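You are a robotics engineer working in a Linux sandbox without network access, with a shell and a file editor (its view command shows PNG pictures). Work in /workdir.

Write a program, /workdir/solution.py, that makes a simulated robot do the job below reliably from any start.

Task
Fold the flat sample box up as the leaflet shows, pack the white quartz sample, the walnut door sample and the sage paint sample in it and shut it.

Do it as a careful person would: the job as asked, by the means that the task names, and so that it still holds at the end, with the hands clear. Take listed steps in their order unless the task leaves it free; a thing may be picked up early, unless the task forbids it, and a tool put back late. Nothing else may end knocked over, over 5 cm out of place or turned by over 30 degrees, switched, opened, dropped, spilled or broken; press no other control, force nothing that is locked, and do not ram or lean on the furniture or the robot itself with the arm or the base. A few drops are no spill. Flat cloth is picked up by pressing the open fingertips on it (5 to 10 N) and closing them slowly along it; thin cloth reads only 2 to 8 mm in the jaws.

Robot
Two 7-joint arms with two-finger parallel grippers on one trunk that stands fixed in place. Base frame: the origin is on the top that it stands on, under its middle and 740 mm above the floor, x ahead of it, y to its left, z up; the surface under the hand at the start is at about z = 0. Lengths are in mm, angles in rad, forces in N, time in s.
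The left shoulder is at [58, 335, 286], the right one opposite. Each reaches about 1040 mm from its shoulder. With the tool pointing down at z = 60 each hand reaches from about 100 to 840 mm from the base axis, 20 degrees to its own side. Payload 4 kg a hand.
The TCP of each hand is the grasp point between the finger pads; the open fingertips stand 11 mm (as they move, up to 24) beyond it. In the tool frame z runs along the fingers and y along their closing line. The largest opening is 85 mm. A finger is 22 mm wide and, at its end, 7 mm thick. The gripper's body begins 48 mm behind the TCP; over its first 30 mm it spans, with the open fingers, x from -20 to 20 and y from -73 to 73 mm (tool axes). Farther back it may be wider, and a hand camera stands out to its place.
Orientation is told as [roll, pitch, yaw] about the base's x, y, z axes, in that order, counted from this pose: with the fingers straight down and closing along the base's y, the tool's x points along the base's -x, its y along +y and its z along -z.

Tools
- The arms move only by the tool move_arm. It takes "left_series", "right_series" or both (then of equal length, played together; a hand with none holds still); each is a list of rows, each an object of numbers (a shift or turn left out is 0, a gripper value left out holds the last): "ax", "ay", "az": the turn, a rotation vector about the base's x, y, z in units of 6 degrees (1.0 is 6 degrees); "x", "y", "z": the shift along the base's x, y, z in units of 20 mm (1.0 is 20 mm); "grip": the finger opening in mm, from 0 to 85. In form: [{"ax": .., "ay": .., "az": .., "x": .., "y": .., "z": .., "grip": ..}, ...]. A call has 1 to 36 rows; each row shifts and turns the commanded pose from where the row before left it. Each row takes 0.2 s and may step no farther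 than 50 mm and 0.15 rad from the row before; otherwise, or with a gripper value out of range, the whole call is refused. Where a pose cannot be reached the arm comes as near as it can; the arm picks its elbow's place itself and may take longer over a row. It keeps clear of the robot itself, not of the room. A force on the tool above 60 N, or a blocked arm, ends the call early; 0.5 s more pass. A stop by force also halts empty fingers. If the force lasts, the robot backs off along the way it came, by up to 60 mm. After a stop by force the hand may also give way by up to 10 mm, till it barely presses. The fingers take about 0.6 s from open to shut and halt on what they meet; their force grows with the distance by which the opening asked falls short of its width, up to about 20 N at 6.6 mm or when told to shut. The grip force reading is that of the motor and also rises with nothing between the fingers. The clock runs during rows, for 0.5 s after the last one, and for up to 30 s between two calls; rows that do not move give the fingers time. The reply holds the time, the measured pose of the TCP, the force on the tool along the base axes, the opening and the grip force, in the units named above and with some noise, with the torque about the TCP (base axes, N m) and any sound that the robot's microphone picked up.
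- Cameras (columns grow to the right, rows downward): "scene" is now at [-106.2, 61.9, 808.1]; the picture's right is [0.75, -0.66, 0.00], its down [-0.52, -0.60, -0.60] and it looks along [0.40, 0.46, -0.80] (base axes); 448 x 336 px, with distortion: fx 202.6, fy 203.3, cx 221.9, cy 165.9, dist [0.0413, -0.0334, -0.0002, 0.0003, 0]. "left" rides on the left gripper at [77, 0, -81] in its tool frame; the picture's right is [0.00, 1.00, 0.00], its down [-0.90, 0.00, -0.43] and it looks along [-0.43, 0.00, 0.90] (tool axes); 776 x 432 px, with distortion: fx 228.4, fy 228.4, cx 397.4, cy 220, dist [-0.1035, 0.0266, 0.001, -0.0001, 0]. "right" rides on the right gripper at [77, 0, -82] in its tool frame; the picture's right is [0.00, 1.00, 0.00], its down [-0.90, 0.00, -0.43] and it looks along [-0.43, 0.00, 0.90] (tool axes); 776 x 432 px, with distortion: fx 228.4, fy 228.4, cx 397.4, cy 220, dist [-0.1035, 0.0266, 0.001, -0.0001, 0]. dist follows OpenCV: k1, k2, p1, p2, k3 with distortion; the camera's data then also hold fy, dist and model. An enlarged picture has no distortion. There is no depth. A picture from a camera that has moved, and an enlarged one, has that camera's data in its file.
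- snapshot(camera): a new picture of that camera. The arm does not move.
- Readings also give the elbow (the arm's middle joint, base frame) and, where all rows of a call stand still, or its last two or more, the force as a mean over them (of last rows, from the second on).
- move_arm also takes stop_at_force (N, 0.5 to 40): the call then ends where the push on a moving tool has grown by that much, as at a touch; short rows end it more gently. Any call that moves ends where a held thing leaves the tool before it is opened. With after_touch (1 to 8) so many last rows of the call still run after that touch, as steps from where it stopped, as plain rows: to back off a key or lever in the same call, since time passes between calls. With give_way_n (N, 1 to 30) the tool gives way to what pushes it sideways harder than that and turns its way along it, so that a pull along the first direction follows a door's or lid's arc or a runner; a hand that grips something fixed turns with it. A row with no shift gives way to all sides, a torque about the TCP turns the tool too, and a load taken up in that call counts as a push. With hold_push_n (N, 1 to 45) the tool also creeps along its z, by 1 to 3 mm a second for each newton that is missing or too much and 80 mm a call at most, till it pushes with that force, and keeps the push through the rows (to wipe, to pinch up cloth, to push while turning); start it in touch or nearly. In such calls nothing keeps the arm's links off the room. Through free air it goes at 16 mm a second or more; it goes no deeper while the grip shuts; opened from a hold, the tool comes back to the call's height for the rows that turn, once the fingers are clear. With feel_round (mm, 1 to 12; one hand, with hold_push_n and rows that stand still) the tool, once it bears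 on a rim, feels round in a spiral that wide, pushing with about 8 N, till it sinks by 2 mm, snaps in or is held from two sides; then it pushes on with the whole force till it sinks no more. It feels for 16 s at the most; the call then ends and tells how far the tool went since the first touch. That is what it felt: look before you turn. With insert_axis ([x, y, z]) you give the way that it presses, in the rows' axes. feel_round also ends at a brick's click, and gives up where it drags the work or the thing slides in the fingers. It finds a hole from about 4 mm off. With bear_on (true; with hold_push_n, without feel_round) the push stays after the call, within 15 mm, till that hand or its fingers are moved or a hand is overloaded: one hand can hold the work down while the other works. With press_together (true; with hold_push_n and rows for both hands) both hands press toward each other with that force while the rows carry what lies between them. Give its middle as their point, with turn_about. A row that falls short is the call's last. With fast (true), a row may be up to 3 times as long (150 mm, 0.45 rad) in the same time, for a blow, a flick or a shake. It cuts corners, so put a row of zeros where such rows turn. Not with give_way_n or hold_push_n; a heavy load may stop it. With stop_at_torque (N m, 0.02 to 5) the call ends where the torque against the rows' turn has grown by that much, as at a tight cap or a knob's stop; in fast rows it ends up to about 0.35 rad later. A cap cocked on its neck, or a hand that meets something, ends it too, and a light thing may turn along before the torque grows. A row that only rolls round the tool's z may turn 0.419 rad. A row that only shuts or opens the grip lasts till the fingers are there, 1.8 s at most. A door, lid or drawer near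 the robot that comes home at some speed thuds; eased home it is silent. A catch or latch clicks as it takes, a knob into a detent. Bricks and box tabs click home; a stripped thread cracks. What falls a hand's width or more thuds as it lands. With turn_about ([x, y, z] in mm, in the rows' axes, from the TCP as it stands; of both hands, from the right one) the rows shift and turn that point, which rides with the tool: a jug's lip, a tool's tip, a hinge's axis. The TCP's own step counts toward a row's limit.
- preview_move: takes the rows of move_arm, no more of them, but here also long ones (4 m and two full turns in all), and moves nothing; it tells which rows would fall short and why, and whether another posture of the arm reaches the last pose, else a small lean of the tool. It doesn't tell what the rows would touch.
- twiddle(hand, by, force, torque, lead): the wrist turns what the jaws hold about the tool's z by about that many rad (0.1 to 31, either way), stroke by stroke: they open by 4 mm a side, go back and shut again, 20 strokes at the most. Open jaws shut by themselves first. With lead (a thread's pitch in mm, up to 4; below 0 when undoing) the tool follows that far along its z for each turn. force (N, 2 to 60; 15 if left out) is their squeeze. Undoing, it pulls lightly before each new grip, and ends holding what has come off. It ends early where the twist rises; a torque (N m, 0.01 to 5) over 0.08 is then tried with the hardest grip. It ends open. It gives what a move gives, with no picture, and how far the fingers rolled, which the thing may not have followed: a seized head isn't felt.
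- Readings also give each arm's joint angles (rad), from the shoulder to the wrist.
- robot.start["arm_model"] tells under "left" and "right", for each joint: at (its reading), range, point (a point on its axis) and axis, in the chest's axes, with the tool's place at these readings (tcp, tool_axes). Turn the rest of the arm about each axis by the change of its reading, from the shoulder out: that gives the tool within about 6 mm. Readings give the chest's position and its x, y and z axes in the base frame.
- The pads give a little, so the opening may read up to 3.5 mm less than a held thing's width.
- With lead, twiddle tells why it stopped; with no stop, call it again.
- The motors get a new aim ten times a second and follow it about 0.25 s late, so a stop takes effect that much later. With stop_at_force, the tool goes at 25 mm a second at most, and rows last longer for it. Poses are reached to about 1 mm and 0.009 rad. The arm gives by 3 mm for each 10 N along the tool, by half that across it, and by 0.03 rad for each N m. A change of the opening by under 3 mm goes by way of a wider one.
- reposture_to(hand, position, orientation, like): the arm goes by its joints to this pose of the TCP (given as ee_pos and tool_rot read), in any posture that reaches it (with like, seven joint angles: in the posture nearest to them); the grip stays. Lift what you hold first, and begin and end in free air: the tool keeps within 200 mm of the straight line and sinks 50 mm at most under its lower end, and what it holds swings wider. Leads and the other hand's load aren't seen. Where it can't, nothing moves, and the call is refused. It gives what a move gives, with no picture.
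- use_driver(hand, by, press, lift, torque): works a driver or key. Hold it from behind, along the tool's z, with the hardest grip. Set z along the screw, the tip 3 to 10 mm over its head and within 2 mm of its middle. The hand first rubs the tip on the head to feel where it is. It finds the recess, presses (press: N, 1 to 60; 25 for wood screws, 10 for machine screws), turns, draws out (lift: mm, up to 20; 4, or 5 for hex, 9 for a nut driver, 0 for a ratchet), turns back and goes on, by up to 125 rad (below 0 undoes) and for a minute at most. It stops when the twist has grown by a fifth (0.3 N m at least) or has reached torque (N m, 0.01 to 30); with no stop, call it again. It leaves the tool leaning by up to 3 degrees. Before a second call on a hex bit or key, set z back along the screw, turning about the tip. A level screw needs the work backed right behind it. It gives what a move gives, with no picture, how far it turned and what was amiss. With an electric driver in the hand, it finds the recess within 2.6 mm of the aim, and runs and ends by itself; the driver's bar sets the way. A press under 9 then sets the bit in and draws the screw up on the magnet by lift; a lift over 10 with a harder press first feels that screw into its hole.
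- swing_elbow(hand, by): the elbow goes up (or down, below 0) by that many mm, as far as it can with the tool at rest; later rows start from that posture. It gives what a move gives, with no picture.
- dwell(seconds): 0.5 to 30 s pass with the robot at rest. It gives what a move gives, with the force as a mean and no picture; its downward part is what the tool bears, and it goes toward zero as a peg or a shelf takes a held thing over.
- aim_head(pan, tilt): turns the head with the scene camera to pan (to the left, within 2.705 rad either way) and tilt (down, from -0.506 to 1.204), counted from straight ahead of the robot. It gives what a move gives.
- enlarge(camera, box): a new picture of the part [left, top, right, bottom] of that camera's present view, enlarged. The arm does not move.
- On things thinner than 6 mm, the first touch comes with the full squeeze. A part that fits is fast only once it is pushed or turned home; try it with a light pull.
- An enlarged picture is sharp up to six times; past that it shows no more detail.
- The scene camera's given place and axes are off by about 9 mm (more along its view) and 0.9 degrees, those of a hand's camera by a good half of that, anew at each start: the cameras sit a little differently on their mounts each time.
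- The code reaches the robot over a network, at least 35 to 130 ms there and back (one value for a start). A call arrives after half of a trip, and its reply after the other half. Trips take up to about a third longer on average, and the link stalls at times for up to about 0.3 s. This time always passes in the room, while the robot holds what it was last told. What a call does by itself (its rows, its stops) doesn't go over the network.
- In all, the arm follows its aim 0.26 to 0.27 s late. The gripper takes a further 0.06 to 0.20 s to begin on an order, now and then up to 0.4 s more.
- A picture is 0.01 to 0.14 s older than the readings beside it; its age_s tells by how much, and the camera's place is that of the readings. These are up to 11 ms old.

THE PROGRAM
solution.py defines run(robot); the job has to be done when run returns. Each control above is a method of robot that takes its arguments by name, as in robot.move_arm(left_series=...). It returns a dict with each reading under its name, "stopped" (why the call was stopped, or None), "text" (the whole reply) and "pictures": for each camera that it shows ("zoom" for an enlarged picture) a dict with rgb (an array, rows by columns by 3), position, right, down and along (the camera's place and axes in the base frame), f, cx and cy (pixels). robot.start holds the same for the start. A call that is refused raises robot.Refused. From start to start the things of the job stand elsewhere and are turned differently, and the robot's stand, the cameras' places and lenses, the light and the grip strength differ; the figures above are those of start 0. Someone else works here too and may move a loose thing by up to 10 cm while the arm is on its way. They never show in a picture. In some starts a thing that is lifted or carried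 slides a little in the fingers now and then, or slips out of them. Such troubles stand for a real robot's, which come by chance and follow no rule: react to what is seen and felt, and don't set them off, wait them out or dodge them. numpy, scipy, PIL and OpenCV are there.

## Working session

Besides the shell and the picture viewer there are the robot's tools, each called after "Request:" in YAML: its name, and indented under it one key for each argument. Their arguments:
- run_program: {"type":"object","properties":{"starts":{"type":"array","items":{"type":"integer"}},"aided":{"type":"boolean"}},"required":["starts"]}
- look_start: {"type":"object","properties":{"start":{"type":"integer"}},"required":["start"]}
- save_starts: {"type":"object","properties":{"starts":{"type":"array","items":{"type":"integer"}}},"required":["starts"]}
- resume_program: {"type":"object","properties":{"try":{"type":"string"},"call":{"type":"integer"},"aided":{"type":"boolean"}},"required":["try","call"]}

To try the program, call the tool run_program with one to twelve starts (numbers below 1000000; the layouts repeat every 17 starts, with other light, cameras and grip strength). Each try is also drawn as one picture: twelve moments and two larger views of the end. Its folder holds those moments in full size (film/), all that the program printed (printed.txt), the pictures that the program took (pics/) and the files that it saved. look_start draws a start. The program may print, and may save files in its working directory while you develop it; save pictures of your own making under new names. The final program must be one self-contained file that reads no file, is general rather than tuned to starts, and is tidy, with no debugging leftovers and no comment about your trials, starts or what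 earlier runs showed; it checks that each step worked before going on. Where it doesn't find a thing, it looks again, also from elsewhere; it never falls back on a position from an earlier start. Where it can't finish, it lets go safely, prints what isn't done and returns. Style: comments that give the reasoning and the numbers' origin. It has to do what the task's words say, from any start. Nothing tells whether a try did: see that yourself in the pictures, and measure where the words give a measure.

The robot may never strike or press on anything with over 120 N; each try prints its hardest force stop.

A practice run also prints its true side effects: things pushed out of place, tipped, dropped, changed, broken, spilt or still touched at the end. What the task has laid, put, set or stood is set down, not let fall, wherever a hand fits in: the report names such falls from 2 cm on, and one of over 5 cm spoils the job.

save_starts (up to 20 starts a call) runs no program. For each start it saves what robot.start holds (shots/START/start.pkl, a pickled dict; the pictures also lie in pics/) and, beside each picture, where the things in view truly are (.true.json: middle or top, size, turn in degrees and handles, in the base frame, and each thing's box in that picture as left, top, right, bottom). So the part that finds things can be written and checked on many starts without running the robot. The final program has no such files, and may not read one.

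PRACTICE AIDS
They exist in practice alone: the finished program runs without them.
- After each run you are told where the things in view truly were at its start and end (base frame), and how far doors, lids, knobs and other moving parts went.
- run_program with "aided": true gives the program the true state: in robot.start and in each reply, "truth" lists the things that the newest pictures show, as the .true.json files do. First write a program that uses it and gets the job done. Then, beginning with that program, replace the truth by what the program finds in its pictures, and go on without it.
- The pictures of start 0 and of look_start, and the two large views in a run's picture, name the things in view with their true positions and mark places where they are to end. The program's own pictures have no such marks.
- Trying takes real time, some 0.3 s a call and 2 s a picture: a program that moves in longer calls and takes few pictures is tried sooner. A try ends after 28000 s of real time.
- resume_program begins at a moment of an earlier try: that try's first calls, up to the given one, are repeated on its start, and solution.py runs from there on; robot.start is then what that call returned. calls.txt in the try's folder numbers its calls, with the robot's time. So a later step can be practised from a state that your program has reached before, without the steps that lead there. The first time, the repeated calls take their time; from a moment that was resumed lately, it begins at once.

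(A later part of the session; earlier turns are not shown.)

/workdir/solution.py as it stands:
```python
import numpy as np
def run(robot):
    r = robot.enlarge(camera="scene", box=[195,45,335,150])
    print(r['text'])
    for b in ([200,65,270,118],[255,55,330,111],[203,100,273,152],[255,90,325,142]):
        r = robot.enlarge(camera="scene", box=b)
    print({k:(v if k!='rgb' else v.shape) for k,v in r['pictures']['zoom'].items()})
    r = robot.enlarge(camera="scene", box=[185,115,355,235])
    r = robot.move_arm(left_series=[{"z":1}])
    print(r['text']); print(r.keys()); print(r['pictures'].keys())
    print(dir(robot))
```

Request:
run_program:
  starts: [1]
  aided: true

```text
start 1: the program ran to its end; ended at 2 s after 7 calls; force stops 0; side effects: none; picture: runs/003_start1/film.png
truly, at the start (base frame, mm): flat sample box middle [121.0, -169.0, 2.0], turned 176.0 degrees; white quartz sample middle [94.0, 168.0, 10.0], turned -63.0 degrees; flat sample box inside top [121.0, -170.0, 3.0], turned 176.0 degrees; walnut door sample middle [3.0, 200.0, 10.0], turned 96.0 degrees; sage paint sample middle [273.0, 34.0, 10.0], turned 117.0 degrees; sample box leaflet middle [359.0, -283.0, 133.0], turned -92.0 degrees; flat sample box left side middle [238.0, -177.0, 2.0], turned to 0.0 degrees (shut 90.0, open 0.0); flat sample box left front ear middle [246.0, -54.0, 2.0], turned to -0.0 degrees (shut 90.0, open 0.0); flat sample box left back ear middle [230.0, -298.0, 2.0], turned to 0.0 degrees (shut 90.0, open 0.0); flat sample box front wall middle [130.0, -47.0, 2.0], turned to -0.0 degrees (shut 90.0, open 0.0); flat sample box wall top middle [132.0, -18.0, 2.0], turned to -0.0 degrees (shut 90.0, open 0.0); flat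 sample box inner wall middle [133.0, 10.0, 2.0], turned to 0.0 degrees (shut 90.0, open 0.0); flat sample box left lid wing middle [211.0, -418.0, 2.0], turned to 0.0 degrees (shut 90.0, open 0.0); flat sample box back wall middle [113.0, -291.0, 2.0], turned to -0.0 degrees (shut 90.0, open 0.0)
truly, at the end (base frame, mm): flat sample box middle [121.0, -169.0, 2.0], turned 176.0 degrees; white quartz sample middle [94.0, 168.0, 10.0], turned -63.0 degrees; flat sample box inside top [121.0, -170.0, 3.0], turned 176.0 degrees; walnut door sample middle [3.0, 200.0, 10.0], turned 96.0 degrees; sage paint sample middle [273.0, 34.0, 10.0], turned 117.0 degrees; sample box leaflet middle [359.0, -283.0, 133.0], turned -92.0 degrees; flat sample box left side middle [238.0, -177.0, 2.0], turned to 0.0 degrees (shut 90.0, open 0.0); flat sample box left front ear middle [246.0, -54.0, 2.0], turned to -0.0 degrees (shut 90.0, open 0.0); flat sample box left back ear middle [230.0, -298.0, 2.0], turned to 0.0 degrees (shut 90.0, open 0.0); flat sample box front wall middle [130.0, -47.0, 2.0], turned to -0.0 degrees (shut 90.0, open 0.0); flat sample box wall top middle [132.0, -18.0, 2.0], turned to -0.0 degrees (shut 90.0, open 0.0); flat sample box inner wall middle [133.0, 10.0, 2.0], turned to 0.0 degrees (shut 90.0, open 0.0); flat sample box left lid wing middle [211.0, -418.0, 2.0], turned to 0.0 degrees (shut 90.0, open 0.0); flat sample box back wall middle [113.0, -291.0, 2.0], turned to -0.0 degrees (shut 90.0, open 0.0)
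truly, parts that move: flat sample box left side turns from 90 (shut) to 0 (open) degrees: 0 at the start, 0 to 0 on the way, 0 at the end; flat sample box left front ear turns from 90 (shut) to 0 (open) degrees: -0 at the start, -0 to -0 on the way, -0 at the end; flat sample box left back ear turns from 90 (shut) to 0 (open) degrees: 0 at the start, 0 to 0 on the way, 0 at the end; flat sample box front wall turns from 90 (shut) to 0 (open) degrees: -0 at the start, -0 to -0 on the way, -0 at the end; flat sample box wall top turns from 90 (shut) to 0 (open) degrees: -0 at the start, -0 to -0 on the way, -0 at the end; flat sample box inner wall turns from 90 (shut) to 0 (open) degrees: 0 at the start, 0 to 0 on the way, 0 at the end; flat sample box left lid wing turns from 90 (shut) to 0 (open) degrees: 0 at the start, 0 to 0 on the way, 0 at the end; flat sample box back wall turns from 90 (shut) to 0 (open) degrees: -0 at the start, -0 to -0 on the way, -0 at the end
3.22 times; it has an f, cx and cy of its own
{'position': array([-101.3,  -14.9,  788. ]), 'right': array([-0.2466, -0.9691,  0.    ]), 'down': array([-0.9033,  0.2298, -0.3624]), 'along': array([ 0.3512, -0.0893, -0.932 ]), 'f': 1357.1, 'cx': -211.5, 'cy': 484.9, 'age_s': 0.05, 'rgb': (333, 448, 3)}
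time_s: 1.8
left_ee_pos: [398.7, 228.6, 329.9]
left_tool_rot: [0.0, -0.002, 0.0]
left_ft_force: [0.4, 0.3, 0.9]
left_wrist_torque: [-0.01, 0.01, -0.02]
left_grip_width: 85.0
left_gripper_force: 0.0
left_joint angles: [-0.248, 0.15, -0.621, 1.653, 0.089, 1.367, 2.754]
left_elbow: [115.3, 352.1, 700.1]
right_ee_pos: [437.0, -143.3, 253.0]
right_tool_rot: [0.0, 0.0, 0.0]
right_ft_force: [0.4, 0.2, 0.2]
right_wrist_torque: [0.01, -0.02, 0.02]
right_grip_width: 85.1
right_gripper_force: 0.1
right_joint angles: [-0.014, 0.394, -0.663, 1.639, 0.258, 1.197, 2.435]
right_elbow: [218.1, -342.2, 673.7]
left joints allow a turn about the tool's z of: [0.349, -5.934]
chest position: [-0.1, -0.2, 285.8]
chest axes: [[1.0, 0.0, 0.0], [0.0, 1.0, 0.0], [0.0, 0.0, 1.0]]
head pan, tilt: [-0.25, 1.201]
dict_keys(['stopped', 'text', 'time_s', 'left_ee_pos', 'left_tool_rot', 'left_ft_force', 'left_wrist_torque', 'left_grip_width', 'left_gripper_force', 'left_joint angles', 'left_elbow', 'right_ee_pos', 'right_tool_rot', 'right_ft_force', 'right_wrist_torque', 'right_grip_width', 'right_gripper_force', 'right_joint angles', 'right_elbow', "left joints allow a turn about the tool's z of", 'chest position', 'chest axes', 'head pan, tilt', 'truth', 'pictures'])
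dict_keys([])
['Refused', '__class__', '__delattr__', '__dict__', '__dir__', '__doc__', '__eq__', '__firstlineno__', '__format__', '__ge__', '__getattr__', '__getattribute__', '__getstate__', '__gt__', '__hash__', '__init__', '__init_subclass__', '__le__', '__lt__', '__module__', '__ne__', '__new__', '__reduce__', '__reduce_ex__', '__repr__', '__setattr__', '__sizeof__', '__static_attributes__', '__str__', '__subclasshook__', '__weakref__', '_answer', '_n', 'start']
```

```bash
cd /workdir; ls -R runs/003_start1 | head -50; cat runs/003_start1/calls.txt; python3 -c "
from PIL import Image
import glob
fs=sorted(glob.glob('runs/003_start1/pics/*zoom*.png'))
print(fs)
W=Image.new('RGB',(896*2,672*2))
for n,f in enumerate(fs[1:5]):
    im=Image.open(f).convert('RGB'); im=im.resize((im.width*2,im.height*2),Image.LANCZOS)
    W.paste(im,(896*(n%2),672*(n//2)))
W.save('tmp/leaf.png')
"
```

```text
runs/003_start1:
calls.txt
film
film.png
pics
printed.txt
solution.py

runs/003_start1/film:
00_0s.png
01_0s.png
02_0s.png
03_0s.png
04_0s.png
05_0s.png
06_2s.png
07_2s.png
08_2s.png
09_2s.png
10_2s.png
11_2s.png

runs/003_start1/pics:
000_left.json
000_left.png
000_right.json
000_right.png
000_scene.json
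000_scene.png
001_zoom.json
001_zoom.png
002_zoom.json
002_zoom.png
003_zoom.json
003_zoom.png
004_zoom.json
004_zoom.png
005_zoom.json
005_zoom.png
006_zoom.json
006_zoom.png
1 0.1 s enlarge
2 0.2 s enlarge
3 0.4 s enlarge
4 0.5 s enlarge
5 0.7 s enlarge
6 0.8 s enlarge
7 1.8 s move_arm
['runs/003_start1/pics/001_zoom.png', 'runs/003_start1/pics/002_zoom.png', 'runs/003_start1/pics/003_zoom.png', 'runs/003_start1/pics/004_zoom.png', 'runs/003_start1/pics/005_zoom.png', 'runs/003_start1/pics/006_zoom.png']
```

View /workdir/tmp/leaf.png

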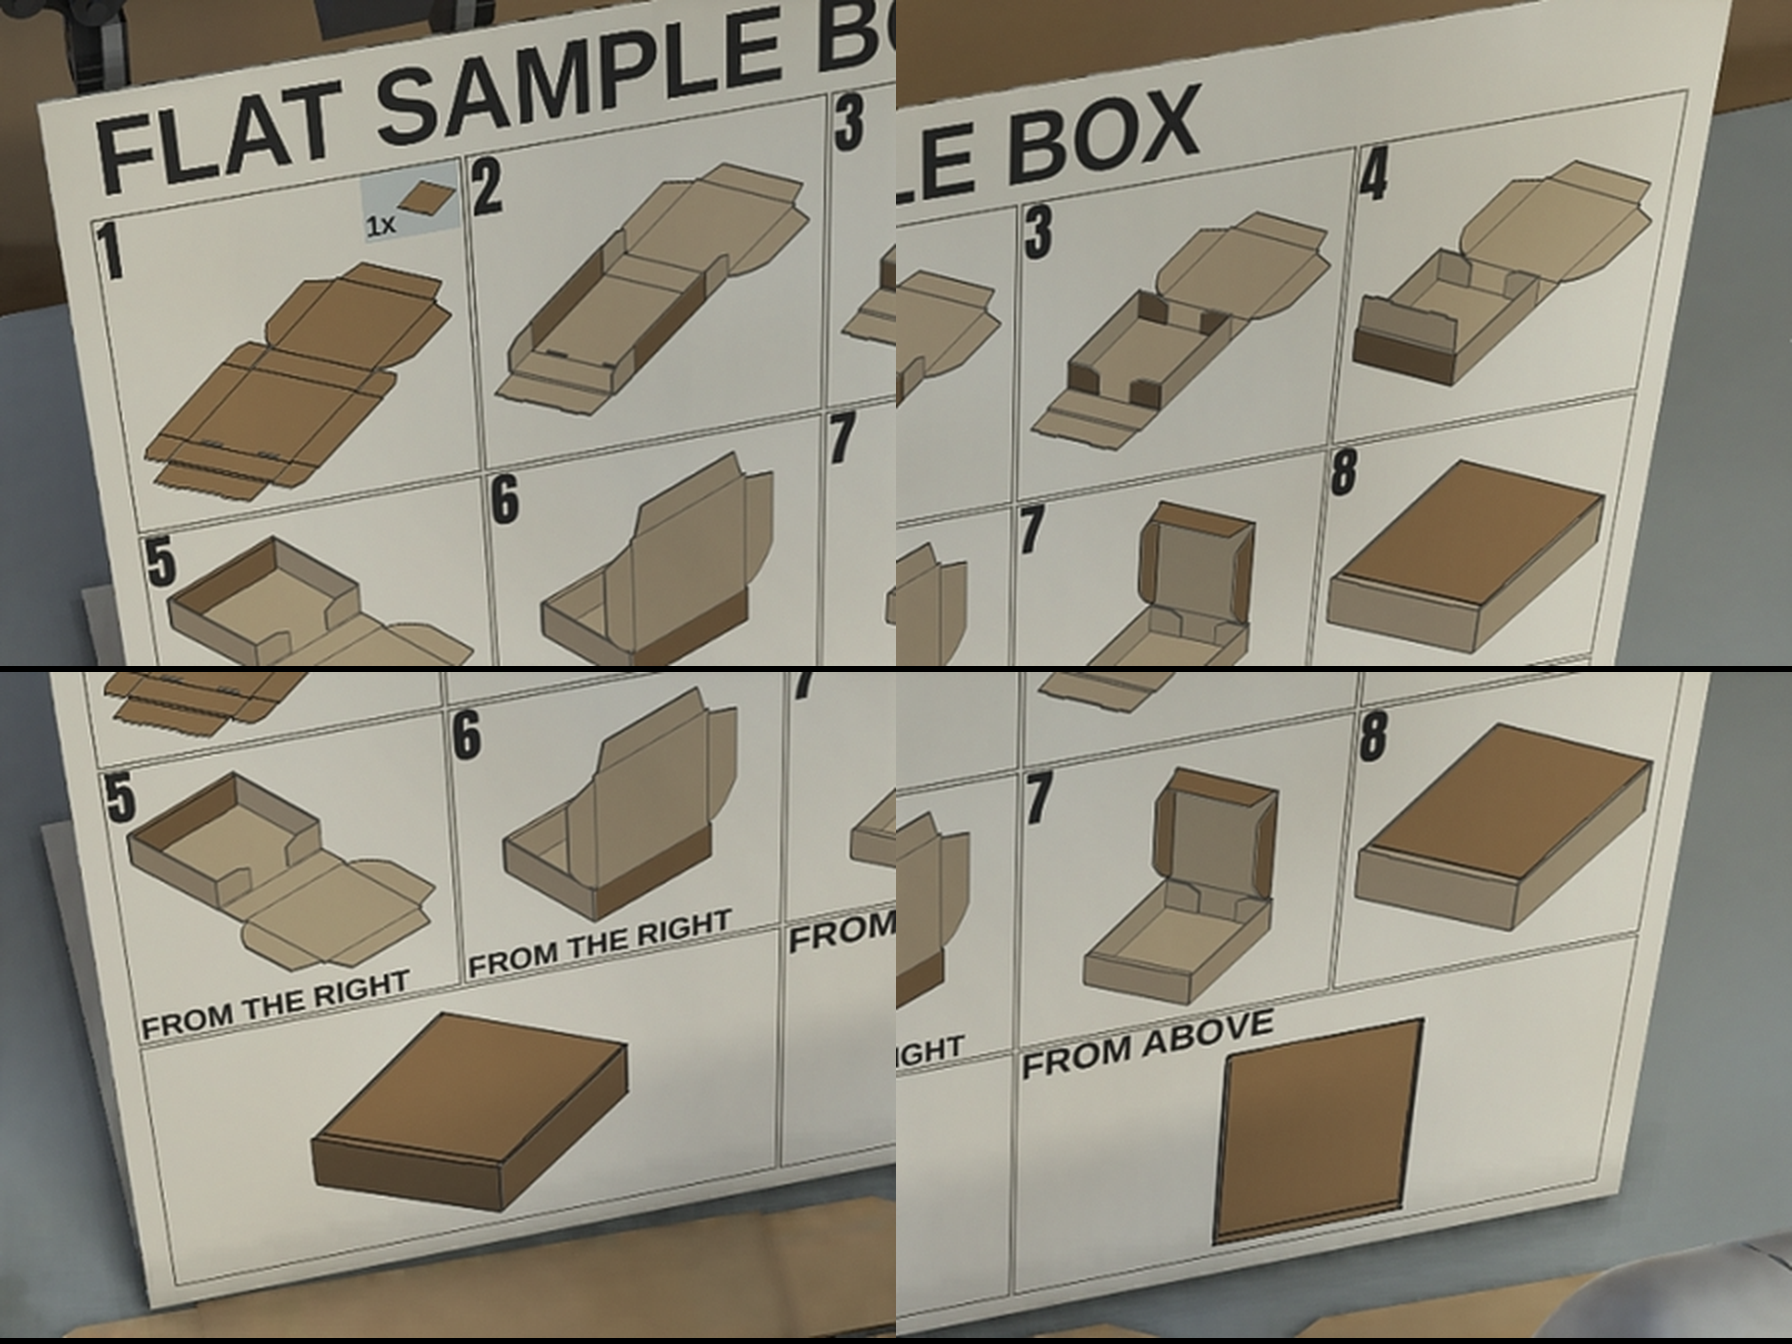

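```bash
cd /workdir; mkdir -p dev; cat > dev/base.py <<'EOF'
import numpy as np
from scipy.spatial.transform import Rotation as Rot
R0 = np.diag([-1.0, 1.0, -1.0])
def pose(r, h):
    return np.array(r[h+'_ee_pos'], float), Rot.from_euler('xyz', r[h+'_tool_rot']).as_matrix() @ R0
def rows_between(p0, R_0, p1, R_1, step=45, astep=0.14, grip=None, n=None):
    rv = Rot.from_matrix(R_1 @ R_0.T).as_rotvec()
    if n is None:
        n = max(1, int(np.ceil(max(np.linalg.norm(p1-p0)/step, np.linalg.norm(rv)/astep))))
    d = (p1-p0)/n/20; a = np.degrees(rv)/n/6
    row = dict(x=d[0], y=d[1], z=d[2], ax=a[0], ay=a[1], az=a[2])
    row = {k: float(v) for k, v in row.items()}
    if grip is not None: row['grip'] = grip
    return [dict(row) for _ in range(n)]
def Rz(a): return Rot.from_rotvec([0,0,a]).as_matrix()
def Ry(a): return Rot.from_rotvec([0,a,0]).as_matrix()
def Rx(a): return Rot.from_rotvec([a,0,0]).as_matrix()
EOF
cat dev/base.py > solution.py; cat >> solution.py <<'EOF'
def run(robot):
    r = robot.start
    T = {t['name']: t for t in r['truth']}
    b = T['flat sample box inside']; c = np.array(b['top']); y = np.radians(b['yaw']-90)
    u = np.array([np.cos(y), np.sin(y), 0]); v = np.array([-u[1], u[0], 0])
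    def go(h, p, R):
        nonlocal r
        p0, Ra = pose(r, h)
        rows = rows_between(p0, Ra, np.array(p,float), R)
        r = robot.move_arm(**{h+'_series': rows})
        print(r['text'])
    go('right', [350,-300,350], R0)
    go('left', c+[0,0,200]+u*100, Rz(y)@Ry(0.3)@R0)
    robot.snapshot(camera='left')
    robot.enlarge(camera='left', box=[200,0,600,222])
    go('left', c+[0,0,130]+u*180, Rz(y)@Ry(0.3)@R0)
    robot.snapshot(camera='left')
    robot.enlarge(camera='left', box=[200,0,600,222])
    go('left', [450,600,300], R0)
    go('right', c+[0,0,250]-u*200, Rz(y)@Ry(0.3)@R0)
    robot.snapshot(camera='right')
    robot.enlarge(camera='right', box=[200,0,600,222])
    robot.snapshot(camera='scene')
EOF
```

```text
(no output)
```

Request:
run_program:
  starts: [11]
  aided: true

```text
start 11: the program ran to its end; ended at 11 s after 12 calls; force stops 0; side effects: none; picture: runs/004_start11/film.png
truly, at the start (base frame, mm): flat sample box middle [286.0, 342.0, 2.0], turned 140.0 degrees; white quartz sample middle [338.0, 626.0, 10.0], turned 53.0 degrees; flat sample box inside top [285.0, 341.0, 3.0], turned 140.0 degrees; walnut door sample middle [481.0, 609.0, 10.0], turned 148.0 degrees; sage paint sample middle [537.0, 470.0, 10.0], turned 136.0 degrees; sample box leaflet middle [423.0, 71.0, 133.0], turned -131.0 degrees; flat sample box inner wall middle [402.0, 479.0, 2.0], turned to 0.0 degrees (shut 90.0, open 0.0); flat sample box wall top middle [384.0, 457.0, 2.0], turned to -0.0 degrees (shut 90.0, open 0.0); flat sample box left back ear middle [297.0, 174.0, 2.0], turned to 0.0 degrees (shut 90.0, open 0.0); flat sample box front wall middle [365.0, 435.0, 2.0], turned to -0.0 degrees (shut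 90.0, open 0.0); flat sample box left lid wing middle [211.0, 88.0, 2.0], turned to 0.0 degrees (shut 90.0, open 0.0); flat sample box left front ear middle [455.0, 360.0, 2.0], turned to -0.0 degrees (shut 90.0, open 0.0); flat sample box left side middle [376.0, 266.0, 2.0], turned to 0.0 degrees (shut 90.0, open 0.0); flat sample box right front ear middle [276.0, 511.0, 2.0], turned to -0.0 degrees (shut 90.0, open 0.0); flat sample box back wall middle [207.0, 249.0, 2.0], turned to -0.0 degrees (shut 90.0, open 0.0); flat sample box lid middle [131.0, 160.0, 2.0], turned to 0.0 degrees (shut 90.0, open 0.0)
truly, at the end (base frame, mm): flat sample box middle [286.0, 342.0, 2.0], turned 140.0 degrees; white quartz sample middle [338.0, 626.0, 10.0], turned 53.0 degrees; flat sample box inside top [285.0, 341.0, 3.0], turned 140.0 degrees; walnut door sample middle [481.0, 609.0, 10.0], turned 148.0 degrees; sage paint sample middle [537.0, 470.0, 10.0], turned 136.0 degrees; flat sample box lid middle [131.0, 160.0, 2.0], turned to 0.0 degrees (shut 90.0, open 0.0); flat sample box back wall middle [207.0, 249.0, 2.0], turned to -0.0 degrees (shut 90.0, open 0.0); flat sample box left lid wing middle [211.0, 88.0, 2.0], turned to 0.0 degrees (shut 90.0, open 0.0); flat sample box right lid wing middle [48.0, 226.0, 2.0], turned to 0.0 degrees (shut 90.0, open 0.0); flat sample box left back ear middle [297.0, 174.0, 2.0], turned to 0.0 degrees (shut 90.0, open 0.0); flat sample box right back ear middle [118.0, 325.0, 2.0], turned to 0.0 degrees (shut 90.0, open 0.0); flat sample box lid flap middle [59.0, 74.0, 2.0], turned to 0.0 degrees (shut 90.0, open 0.0); flat sample box inner wall middle [402.0, 479.0, 2.0], turned to 0.0 degrees (shut 90.0, open 0.0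); sample box leaflet middle [423.0, 71.0, 133.0], turned -131.0 degrees; flat sample box wall top middle [384.0, 457.0, 2.0], turned to -0.0 degrees (shut 90.0, open 0.0); flat sample box left side middle [376.0, 266.0, 2.0], turned to 0.0 degrees (shut 90.0, open 0.0)
truly, parts that move: flat sample box inner wall turns from 90 (shut) to 0 (open) degrees: 0 at the start, 0 to 0 on the way, 0 at the end; flat sample box wall top turns from 90 (shut) to 0 (open) degrees: -0 at the start, -0 to -0 on the way, -0 at the end; flat sample box left back ear turns from 90 (shut) to 0 (open) degrees: 0 at the start, 0 to 0 on the way, 0 at the end; flat sample box front wall turns from 90 (shut) to 0 (open) degrees: -0 at the start, -0 to -0 on the way, -0 at the end; flat sample box left lid wing turns from 90 (shut) to 0 (open) degrees: 0 at the start, 0 to 0 on the way, 0 at the end; flat sample box left front ear turns from 90 (shut) to 0 (open) degrees: -0 at the start, -0 to -0 on the way, -0 at the end; flat sample box left side turns from 90 (shut) to 0 (open) degrees: 0 at the start, 0 to 0 on the way, 0 at the end; flat sample box right front ear turns from 90 (shut) to 0 (open) degrees: -0 at the start, -0 to -0 on the way, -0 at the end
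orque: [-0.02, 0.03, -0.01]
left_grip_width: 85.0
left_gripper_force: 0.1
left_joint angles: [0.166, 0.806, 1.114, 1.77, -0.702, 1.393, -2.822]
left_elbow: [363.4, 286.5, 572.8]
right_ee_pos: [339.7, -248.8, 342.6]
right_tool_rot: [0.019, 0.016, 0.051]
right_ft_force: [-3.7, 3.5, 1.1]
right_wrist_torque: [-0.24, -0.18, -0.23]
right_grip_width: 84.7
right_gripper_force: 0.0
right_joint angles: [0.415, -0.04, 0.155, 1.785, -0.016, 1.408, 2.932]
right_elbow: [49.5, -339.3, 706.5]
left joints allow a turn about the tool's z of: [6.283, -0.698]
chest position: [0.1, 0.0, 285.7]
chest axes: [[1.0, 0.0, 0.0001], [0.0, 1.0, -0.0001], [-0.0001, 0.0001, 1.0]]
head pan, tilt: [0.869, 0.843]
hardest press of base, trunk or arm so far: 41 N
stops so far: 1
time_s: 8.2
left_ee_pos: [448.3, 600.0, 299.4]
left_tool_rot: [-0.002, -0.007, -0.002]
left_ft_force: [1.6, 0.4, 0.3]
left_wrist_torque: [-0.01, 0.05, -0.01]
left_grip_width: 85.0
left_gripper_force: 0.1
left_joint angles: [-0.002, 0.525, 1.023, 1.401, -0.452, 1.456, -2.128]
left_elbow: [276.0, 338.1, 646.9]
right_ee_pos: [339.7, -248.8, 342.6]
right_tool_rot: [0.019, 0.016, 0.049]
right_ft_force: [-2.6, 3.2, 0.7]
right_wrist_torque: [-0.21, -0.16, -0.14]
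right_grip_width: 84.7
right_gripper_force: 0.1
right_joint angles: [0.415, -0.04, 0.154, 1.785, -0.016, 1.408, 2.932]
right_elbow: [49.5, -339.3, 706.5]
left joints allow a turn about the tool's z of: [5.76, -1.396]
chest position: [0.1, 0.0, 285.7]
chest axes: [[1.0, 0.0, 0.0001], [0.0, 1.0, 0.0], [-0.0001, 0.0, 1.0]]
head pan, tilt: [0.869, 0.843]
hardest press of base, trunk or arm so far: 41 N
stops so far: 1
time_s: 11.0
left_ee_pos: [448.0, 599.6, 299.2]
left_tool_rot: [-0.002, -0.005, -0.002]
left_ft_force: [-0.7, 0.3, 0.3]
left_wrist_torque: [0.03, -0.04, 0.01]
left_grip_width: 85.0
left_gripper_force: 0.1
left_joint angles: [-0.002, 0.525, 1.023, 1.403, -0.452, 1.456, -2.126]
left_elbow: [276.0, 338.1, 646.9]
right_ee_pos: [156.2, 187.2, 253.1]
right_tool_rot: [0.005, 0.306, 0.88]
right_ft_force: [0.0, -0.6, -0.1]
right_wrist_torque: [0.05, 0.0, 0.0]
right_grip_width: 85.1
right_gripper_force: 0.0
right_joint angles: [1.192, 0.801, -0.291, 0.899, 0.047, 1.724, 2.595]
right_elbow: [173.7, -51.3, 582.2]
right joints allow a turn about the tool's z of: [6.283, -0.524]
chest position: [0.1, 0.0, 285.7]
chest axes: [[1.0, 0.0, 0.0], [0.0, 1.0, 0.0], [0.0, 0.0, 1.0]]
head pan, tilt: [0.869, 0.843]
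hardest press of base, trunk or arm so far: 41 N
stops so far: 1
```

```bash
cd /workdir; head -24 runs/004_start11/printed.txt; ls runs/004_start11/pics/*.png
```

```text
time_s: 2.6
left_ee_pos: [501.6, 521.9, 260.9]
left_tool_rot: [0.0, 0.0, 0.0]
left_ft_force: [0.2, 0.0, -0.5]
left_wrist_torque: [-0.01, 0.01, 0.0]
left_grip_width: 85.0
left_gripper_force: 0.0
left_joint angles: [0.017, 0.497, 0.688, 1.449, -0.319, 1.309, -2.449]
left_elbow: [264.2, 334.6, 651.4]
right_ee_pos: [339.6, -249.0, 342.3]
right_tool_rot: [0.014, 0.016, 0.05]
right_ft_force: [-3.0, 3.4, 0.8]
right_wrist_torque: [-0.22, -0.11, -0.2]
right_grip_width: 84.7
right_gripper_force: 0.0
right_joint angles: [0.417, -0.04, 0.152, 1.785, -0.012, 1.408, 2.929]
right_elbow: [49.5, -339.3, 706.5]
right joints allow a turn about the tool's z of: [5.934, 0.0]
the right forearm leant on something, up to 48 N
chest position: [0.1, -0.1, 285.7]
chest axes: [[1.0, -0.0001, 0.0001], [0.0001, 1.0, -0.0001], [-0.0001, 0.0001, 1.0]]
head pan, tilt: [0.869, 0.843]
hardest press of base, trunk or arm so far: 41 N
stops so far: 1
runs/004_start11/pics/000_left.png
runs/004_start11/pics/000_right.png
runs/004_start11/pics/000_scene.png
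runs/004_start11/pics/003_left.png
runs/004_start11/pics/004_zoom.png
runs/004_start11/pics/007_left.png
runs/004_start11/pics/008_zoom.png
runs/004_start11/pics/012_right.png
runs/004_start11/pics/013_zoom.png
runs/004_start11/pics/014_scene.png
```

View /workdir/runs/004_start11/film.png

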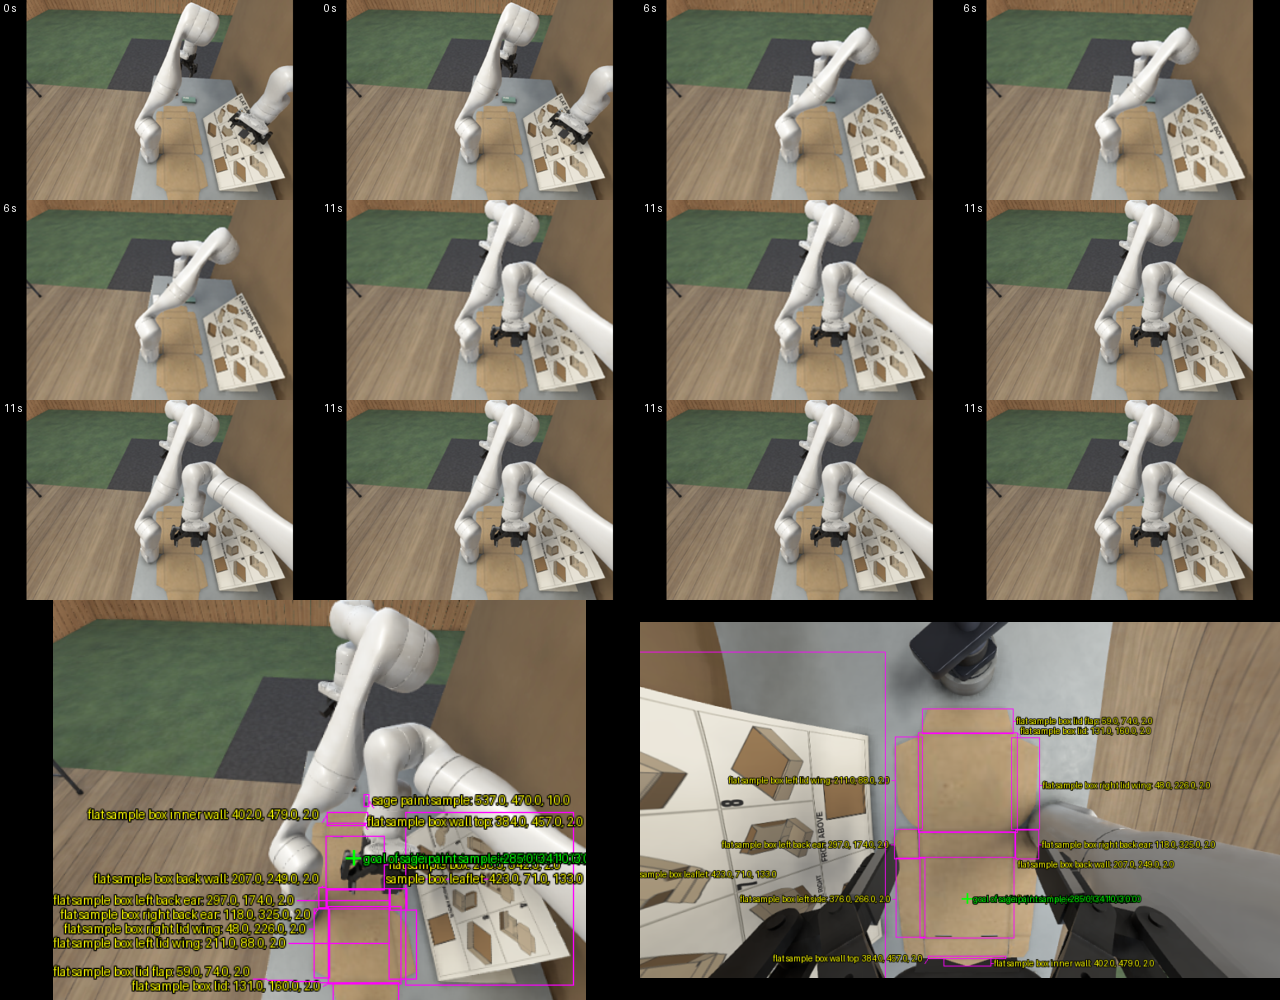

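View /workdir/runs/004_start11/pics/003_left.png

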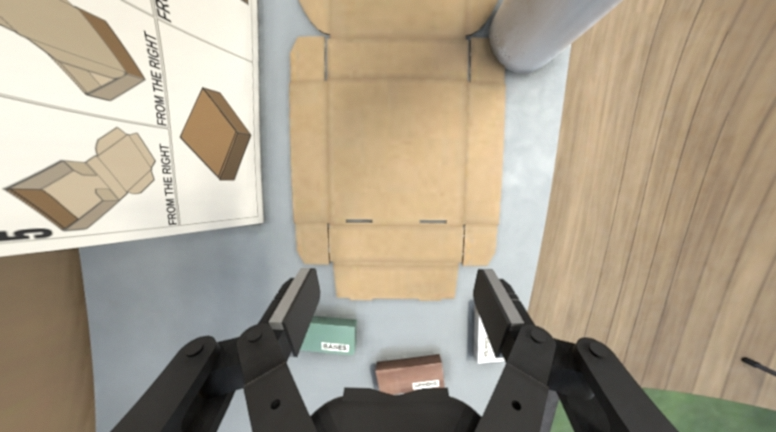

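View /workdir/runs/004_start11/pics/008_zoom.png

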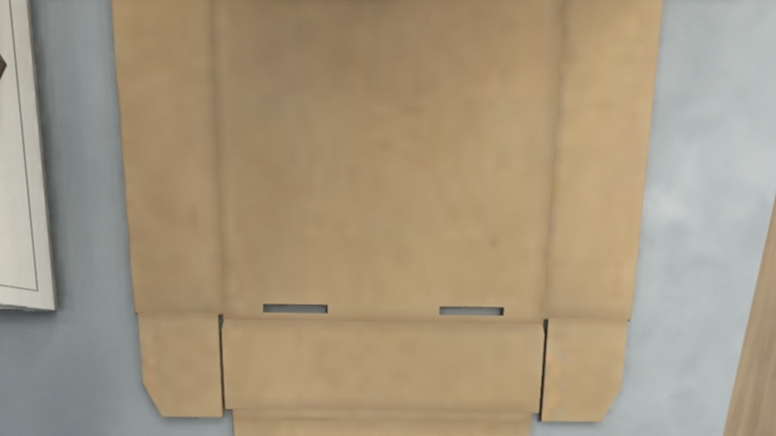

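View /workdir/runs/004_start11/pics/012_right.png

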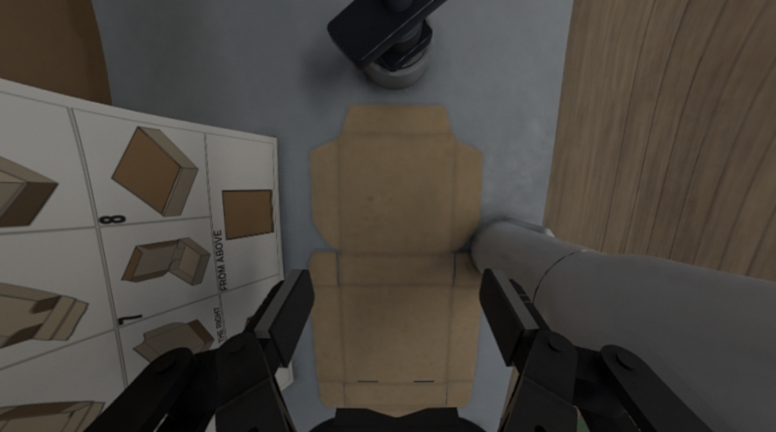

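```bash
cd /workdir; cat > dev/vis.py <<'EOF'
import json, numpy as np, cv2
from PIL import Image
def load(path):
    c = json.load(open(path.replace('.png','.json')))
    c = {k:(np.array(v,float) if isinstance(v,list) else v) for k,v in c.items()}
    c['rgb'] = np.array(Image.open(path).convert('RGB'))
    return c
def project(c, P):
    d = np.asarray(P,float) - c['position']
    z = d@c['along']; z = np.where(z>1,z,np.nan)
    x = d@c['right']/z; y = d@c['down']/z
    if 'dist' in c:
        k1,k2,p1,p2,k3 = c['dist']; r2 = x*x+y*y
        g = 1+k1*r2+k2*r2**2+k3*r2**3
        x,y = x*g+2*p1*x*y+p2*(r2+2*x*x), y*g+p1*(r2+2*y*y)+2*p2*x*y
    return np.stack([c['cx']+c['f']*x, c['cy']+c.get('fy',c['f'])*y],-1)
def topview(c, o, yaw, ur, vr, z=3, s=2.0):
    u = np.array([np.cos(yaw),np.sin(yaw),0]); v=np.array([-u[1],u[0],0])
    U,V = np.meshgrid(np.arange(ur[0],ur[1],1/s), np.arange(vr[1],vr[0],-1/s))
    P = np.array([o[0],o[1],z])+U[...,None]*u+V[...,None]*v
    m = np.nan_to_num(project(c,P),nan=-10).astype(np.float32)
    return cv2.remap(c['rgb'],m[...,0],m[...,1],cv2.INTER_CUBIC)
def grid(im,ur,vr,s,step=20):
    im=im.copy()
    for a in range(int(np.ceil(ur[0]/step))*step,ur[1],step):
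        x=int((a-ur[0])*s); im[::4,x]=(0,0,255); cv2.putText(im,str(a),(x+1,10),0,0.33,(255,255,0))
    for a in range(int(np.ceil(vr[0]/step))*step+step,vr[1],step):
        y=int((vr[1]-a)*s); im[y,::4]=(0,0,255); cv2.putText(im,str(a),(1,y-1),0,0.33,(255,255,0))
    return im
EOF
python3 -c "
import sys; sys.path.insert(0,'dev')
from vis import *
d='runs/004_start11/pics/'
a=load(d+'004_zoom.png'); b=load(d+'013_zoom.png'); a2=load(d+'003_left.png')
y=np.radians(50)
ur=(-400,230);vr=(-170,170)
A=topview(a2,(285,341),y,ur,vr,s=2.6);B=topview(b,(285,341),y,ur,vr,s=2.6)
B=np.clip(B*2.0,0,255).astype(np.uint8)
Image.fromarray(np.vstack([grid(A,ur,vr,2.6),grid(B,ur,vr,2.6)])).save('tmp/top.png')
"
```

```text
(no output)
```

View /workdir/tmp/top.png

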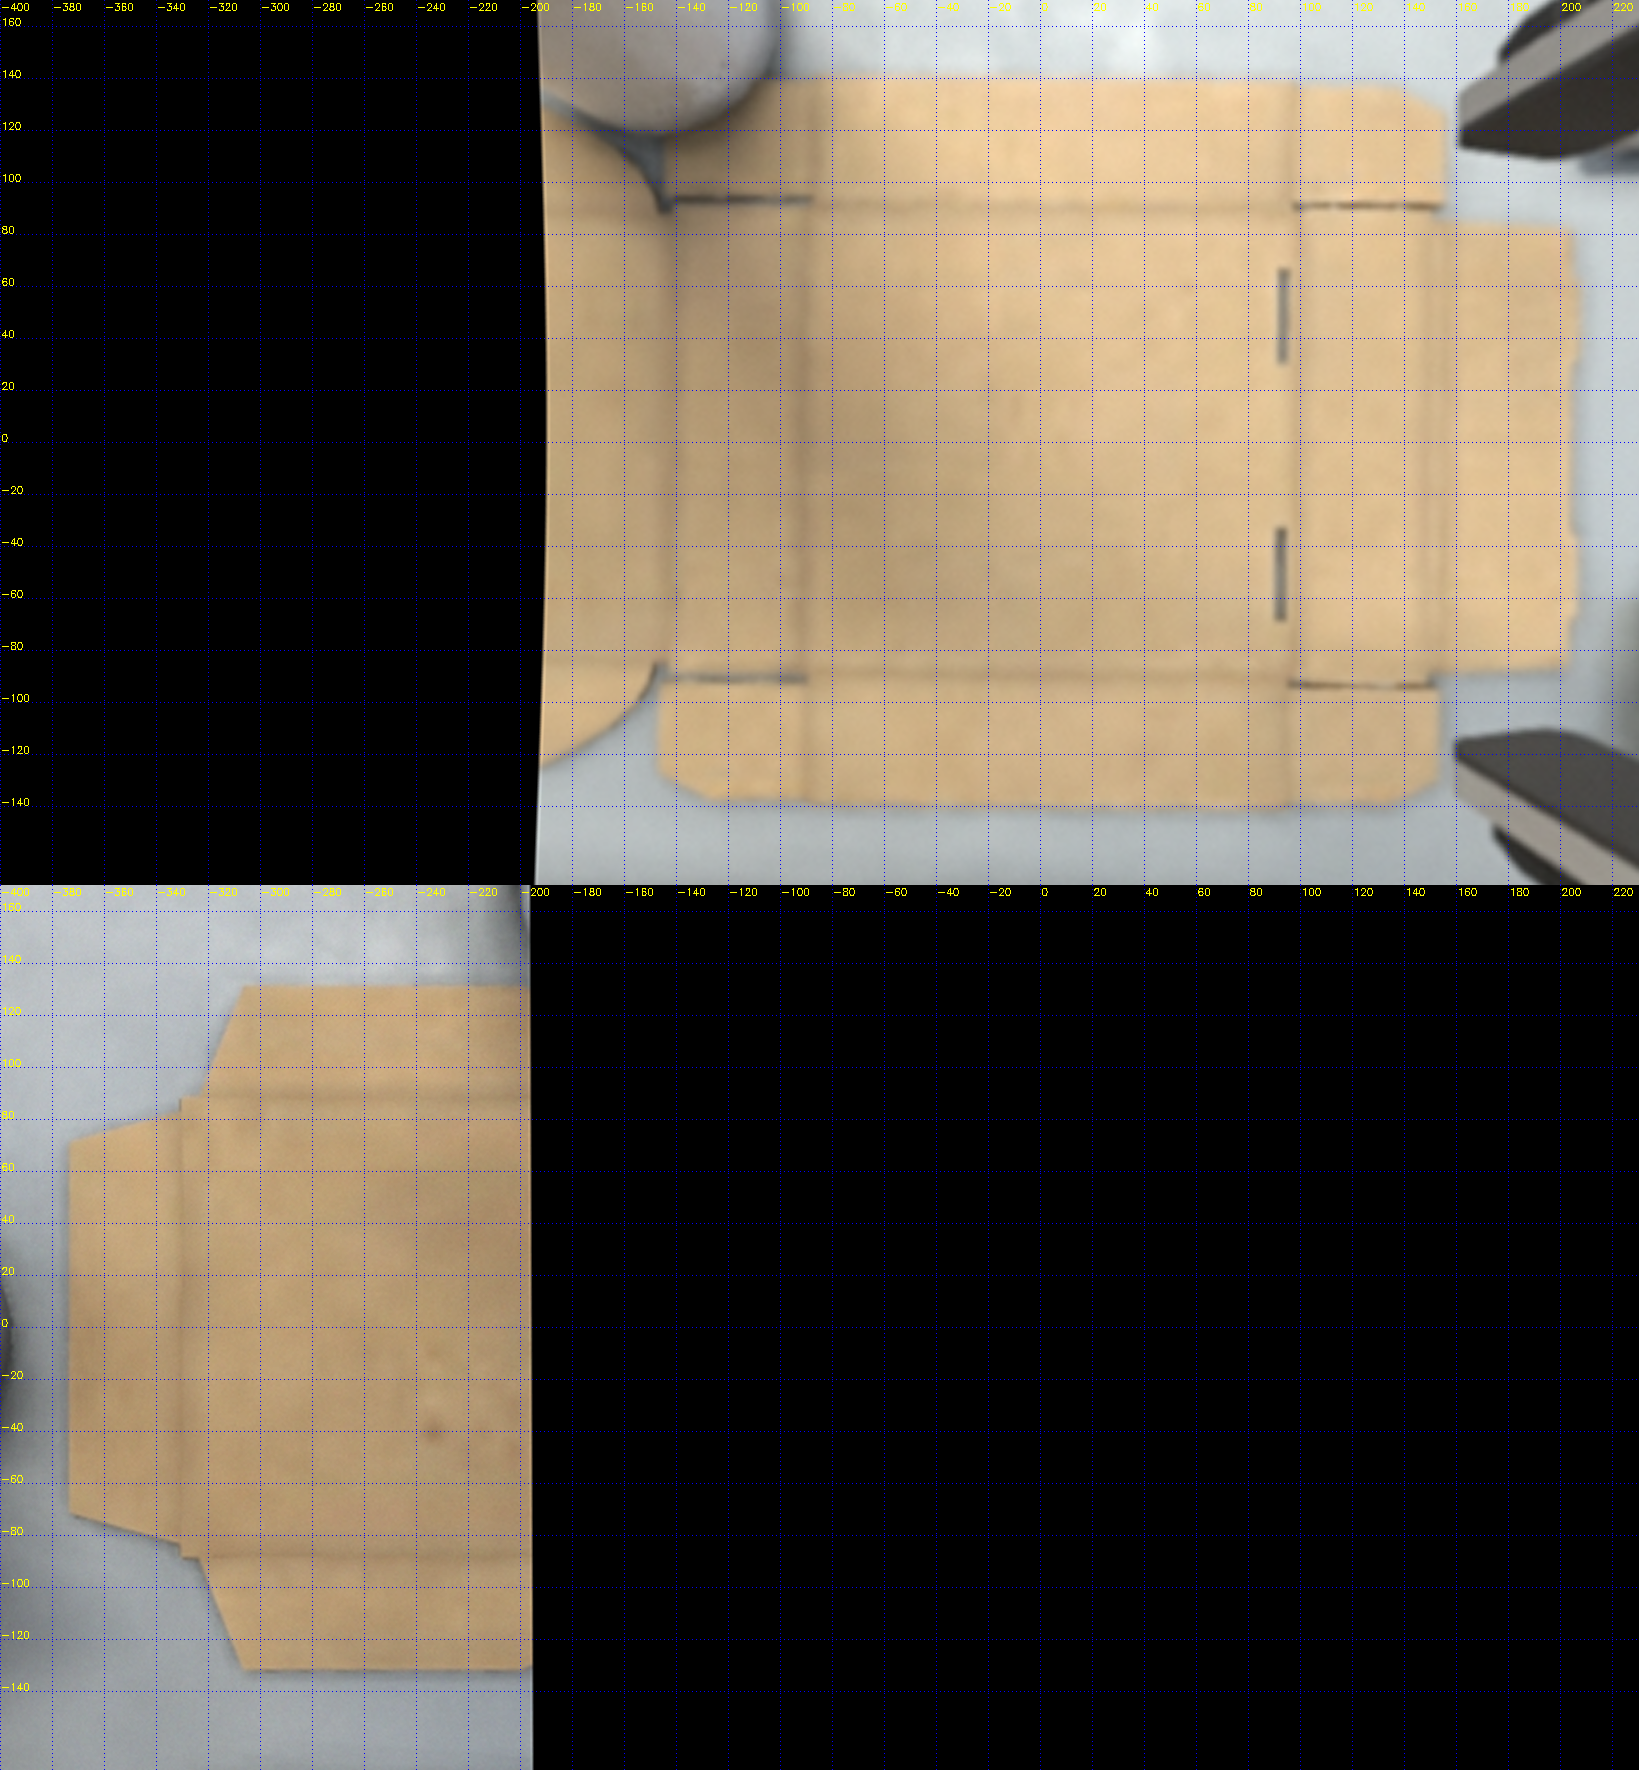

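```bash
cd /workdir; pip list 2>/dev/null | head -60; which gcc g++ clang; python3 -c "
import sys; sys.path.insert(0,'dev')
from vis import *
ids=[0,1,2,3,4,5,6,7,8,9,10,11,12,14,15,16]
ims=[]
s=0.3
for i in ids:
    c=load(f'shots/{i}/pics/000_scene.png')
    T={}
    for cc in ['scene','left','right']:
        for t in json.load(open(f'shots/{i}/pics/000_{cc}.true.json'))['things']: T[t['name']]=t
    ur=(-700,900);vr=(-500,1100)
    im=topview(c,(0,0),-np.pi/2*0,(-400,1100),(-600,1000),z=0,s=s)
    f=lambda p:(int((p[0]+400)*s),int((1000-p[1])*s))
    for p in [(60,330),(60,-330),(0,0)]: cv2.circle(im,f(p),int(46*s),(255,0,0),1)
    cv2.circle(im,f((60,-330)),int(720*s),(0,255,255),1)
    cv2.circle(im,f((60,330)),int(250*s),(255,255,0),1)
    for n,t in T.items():
        if 'size' in t and 'centre' in t:
            y=np.radians(t['yaw']);a=np.array([np.cos(y),np.sin(y)]);b=np.array([-a[1],a[0]])
            P=[f(np.array(t['centre'][:2])+a*t['size'][0]/2*p+b*t['size'][1]/2*q) for p,q in [(1,1),(1,-1),(-1,-1),(-1,1)]]
            cv2.polylines(im,[np.array(P)],True,(255,0,255),1)
    im=np.ascontiguousarray(np.rot90(im))
    cv2.putText(im,str(i),(5,20),0,0.7,(255,255,0),2)
    ims.append(im)
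Image.fromarray(np.vstack([np.hstack(ims[k:k+4]) for k in range(0,16,4)])).save('tmp/maps.png')
"
```

```text
which: no gcc in (/usr/local/sbin:/usr/local/bin:/usr/sbin:/usr/bin:/sbin:/bin)
which: no g++ in (/usr/local/sbin:/usr/local/bin:/usr/sbin:/usr/bin:/sbin:/bin)
which: no clang in (/usr/local/sbin:/usr/local/bin:/usr/sbin:/usr/bin:/sbin:/bin)
```

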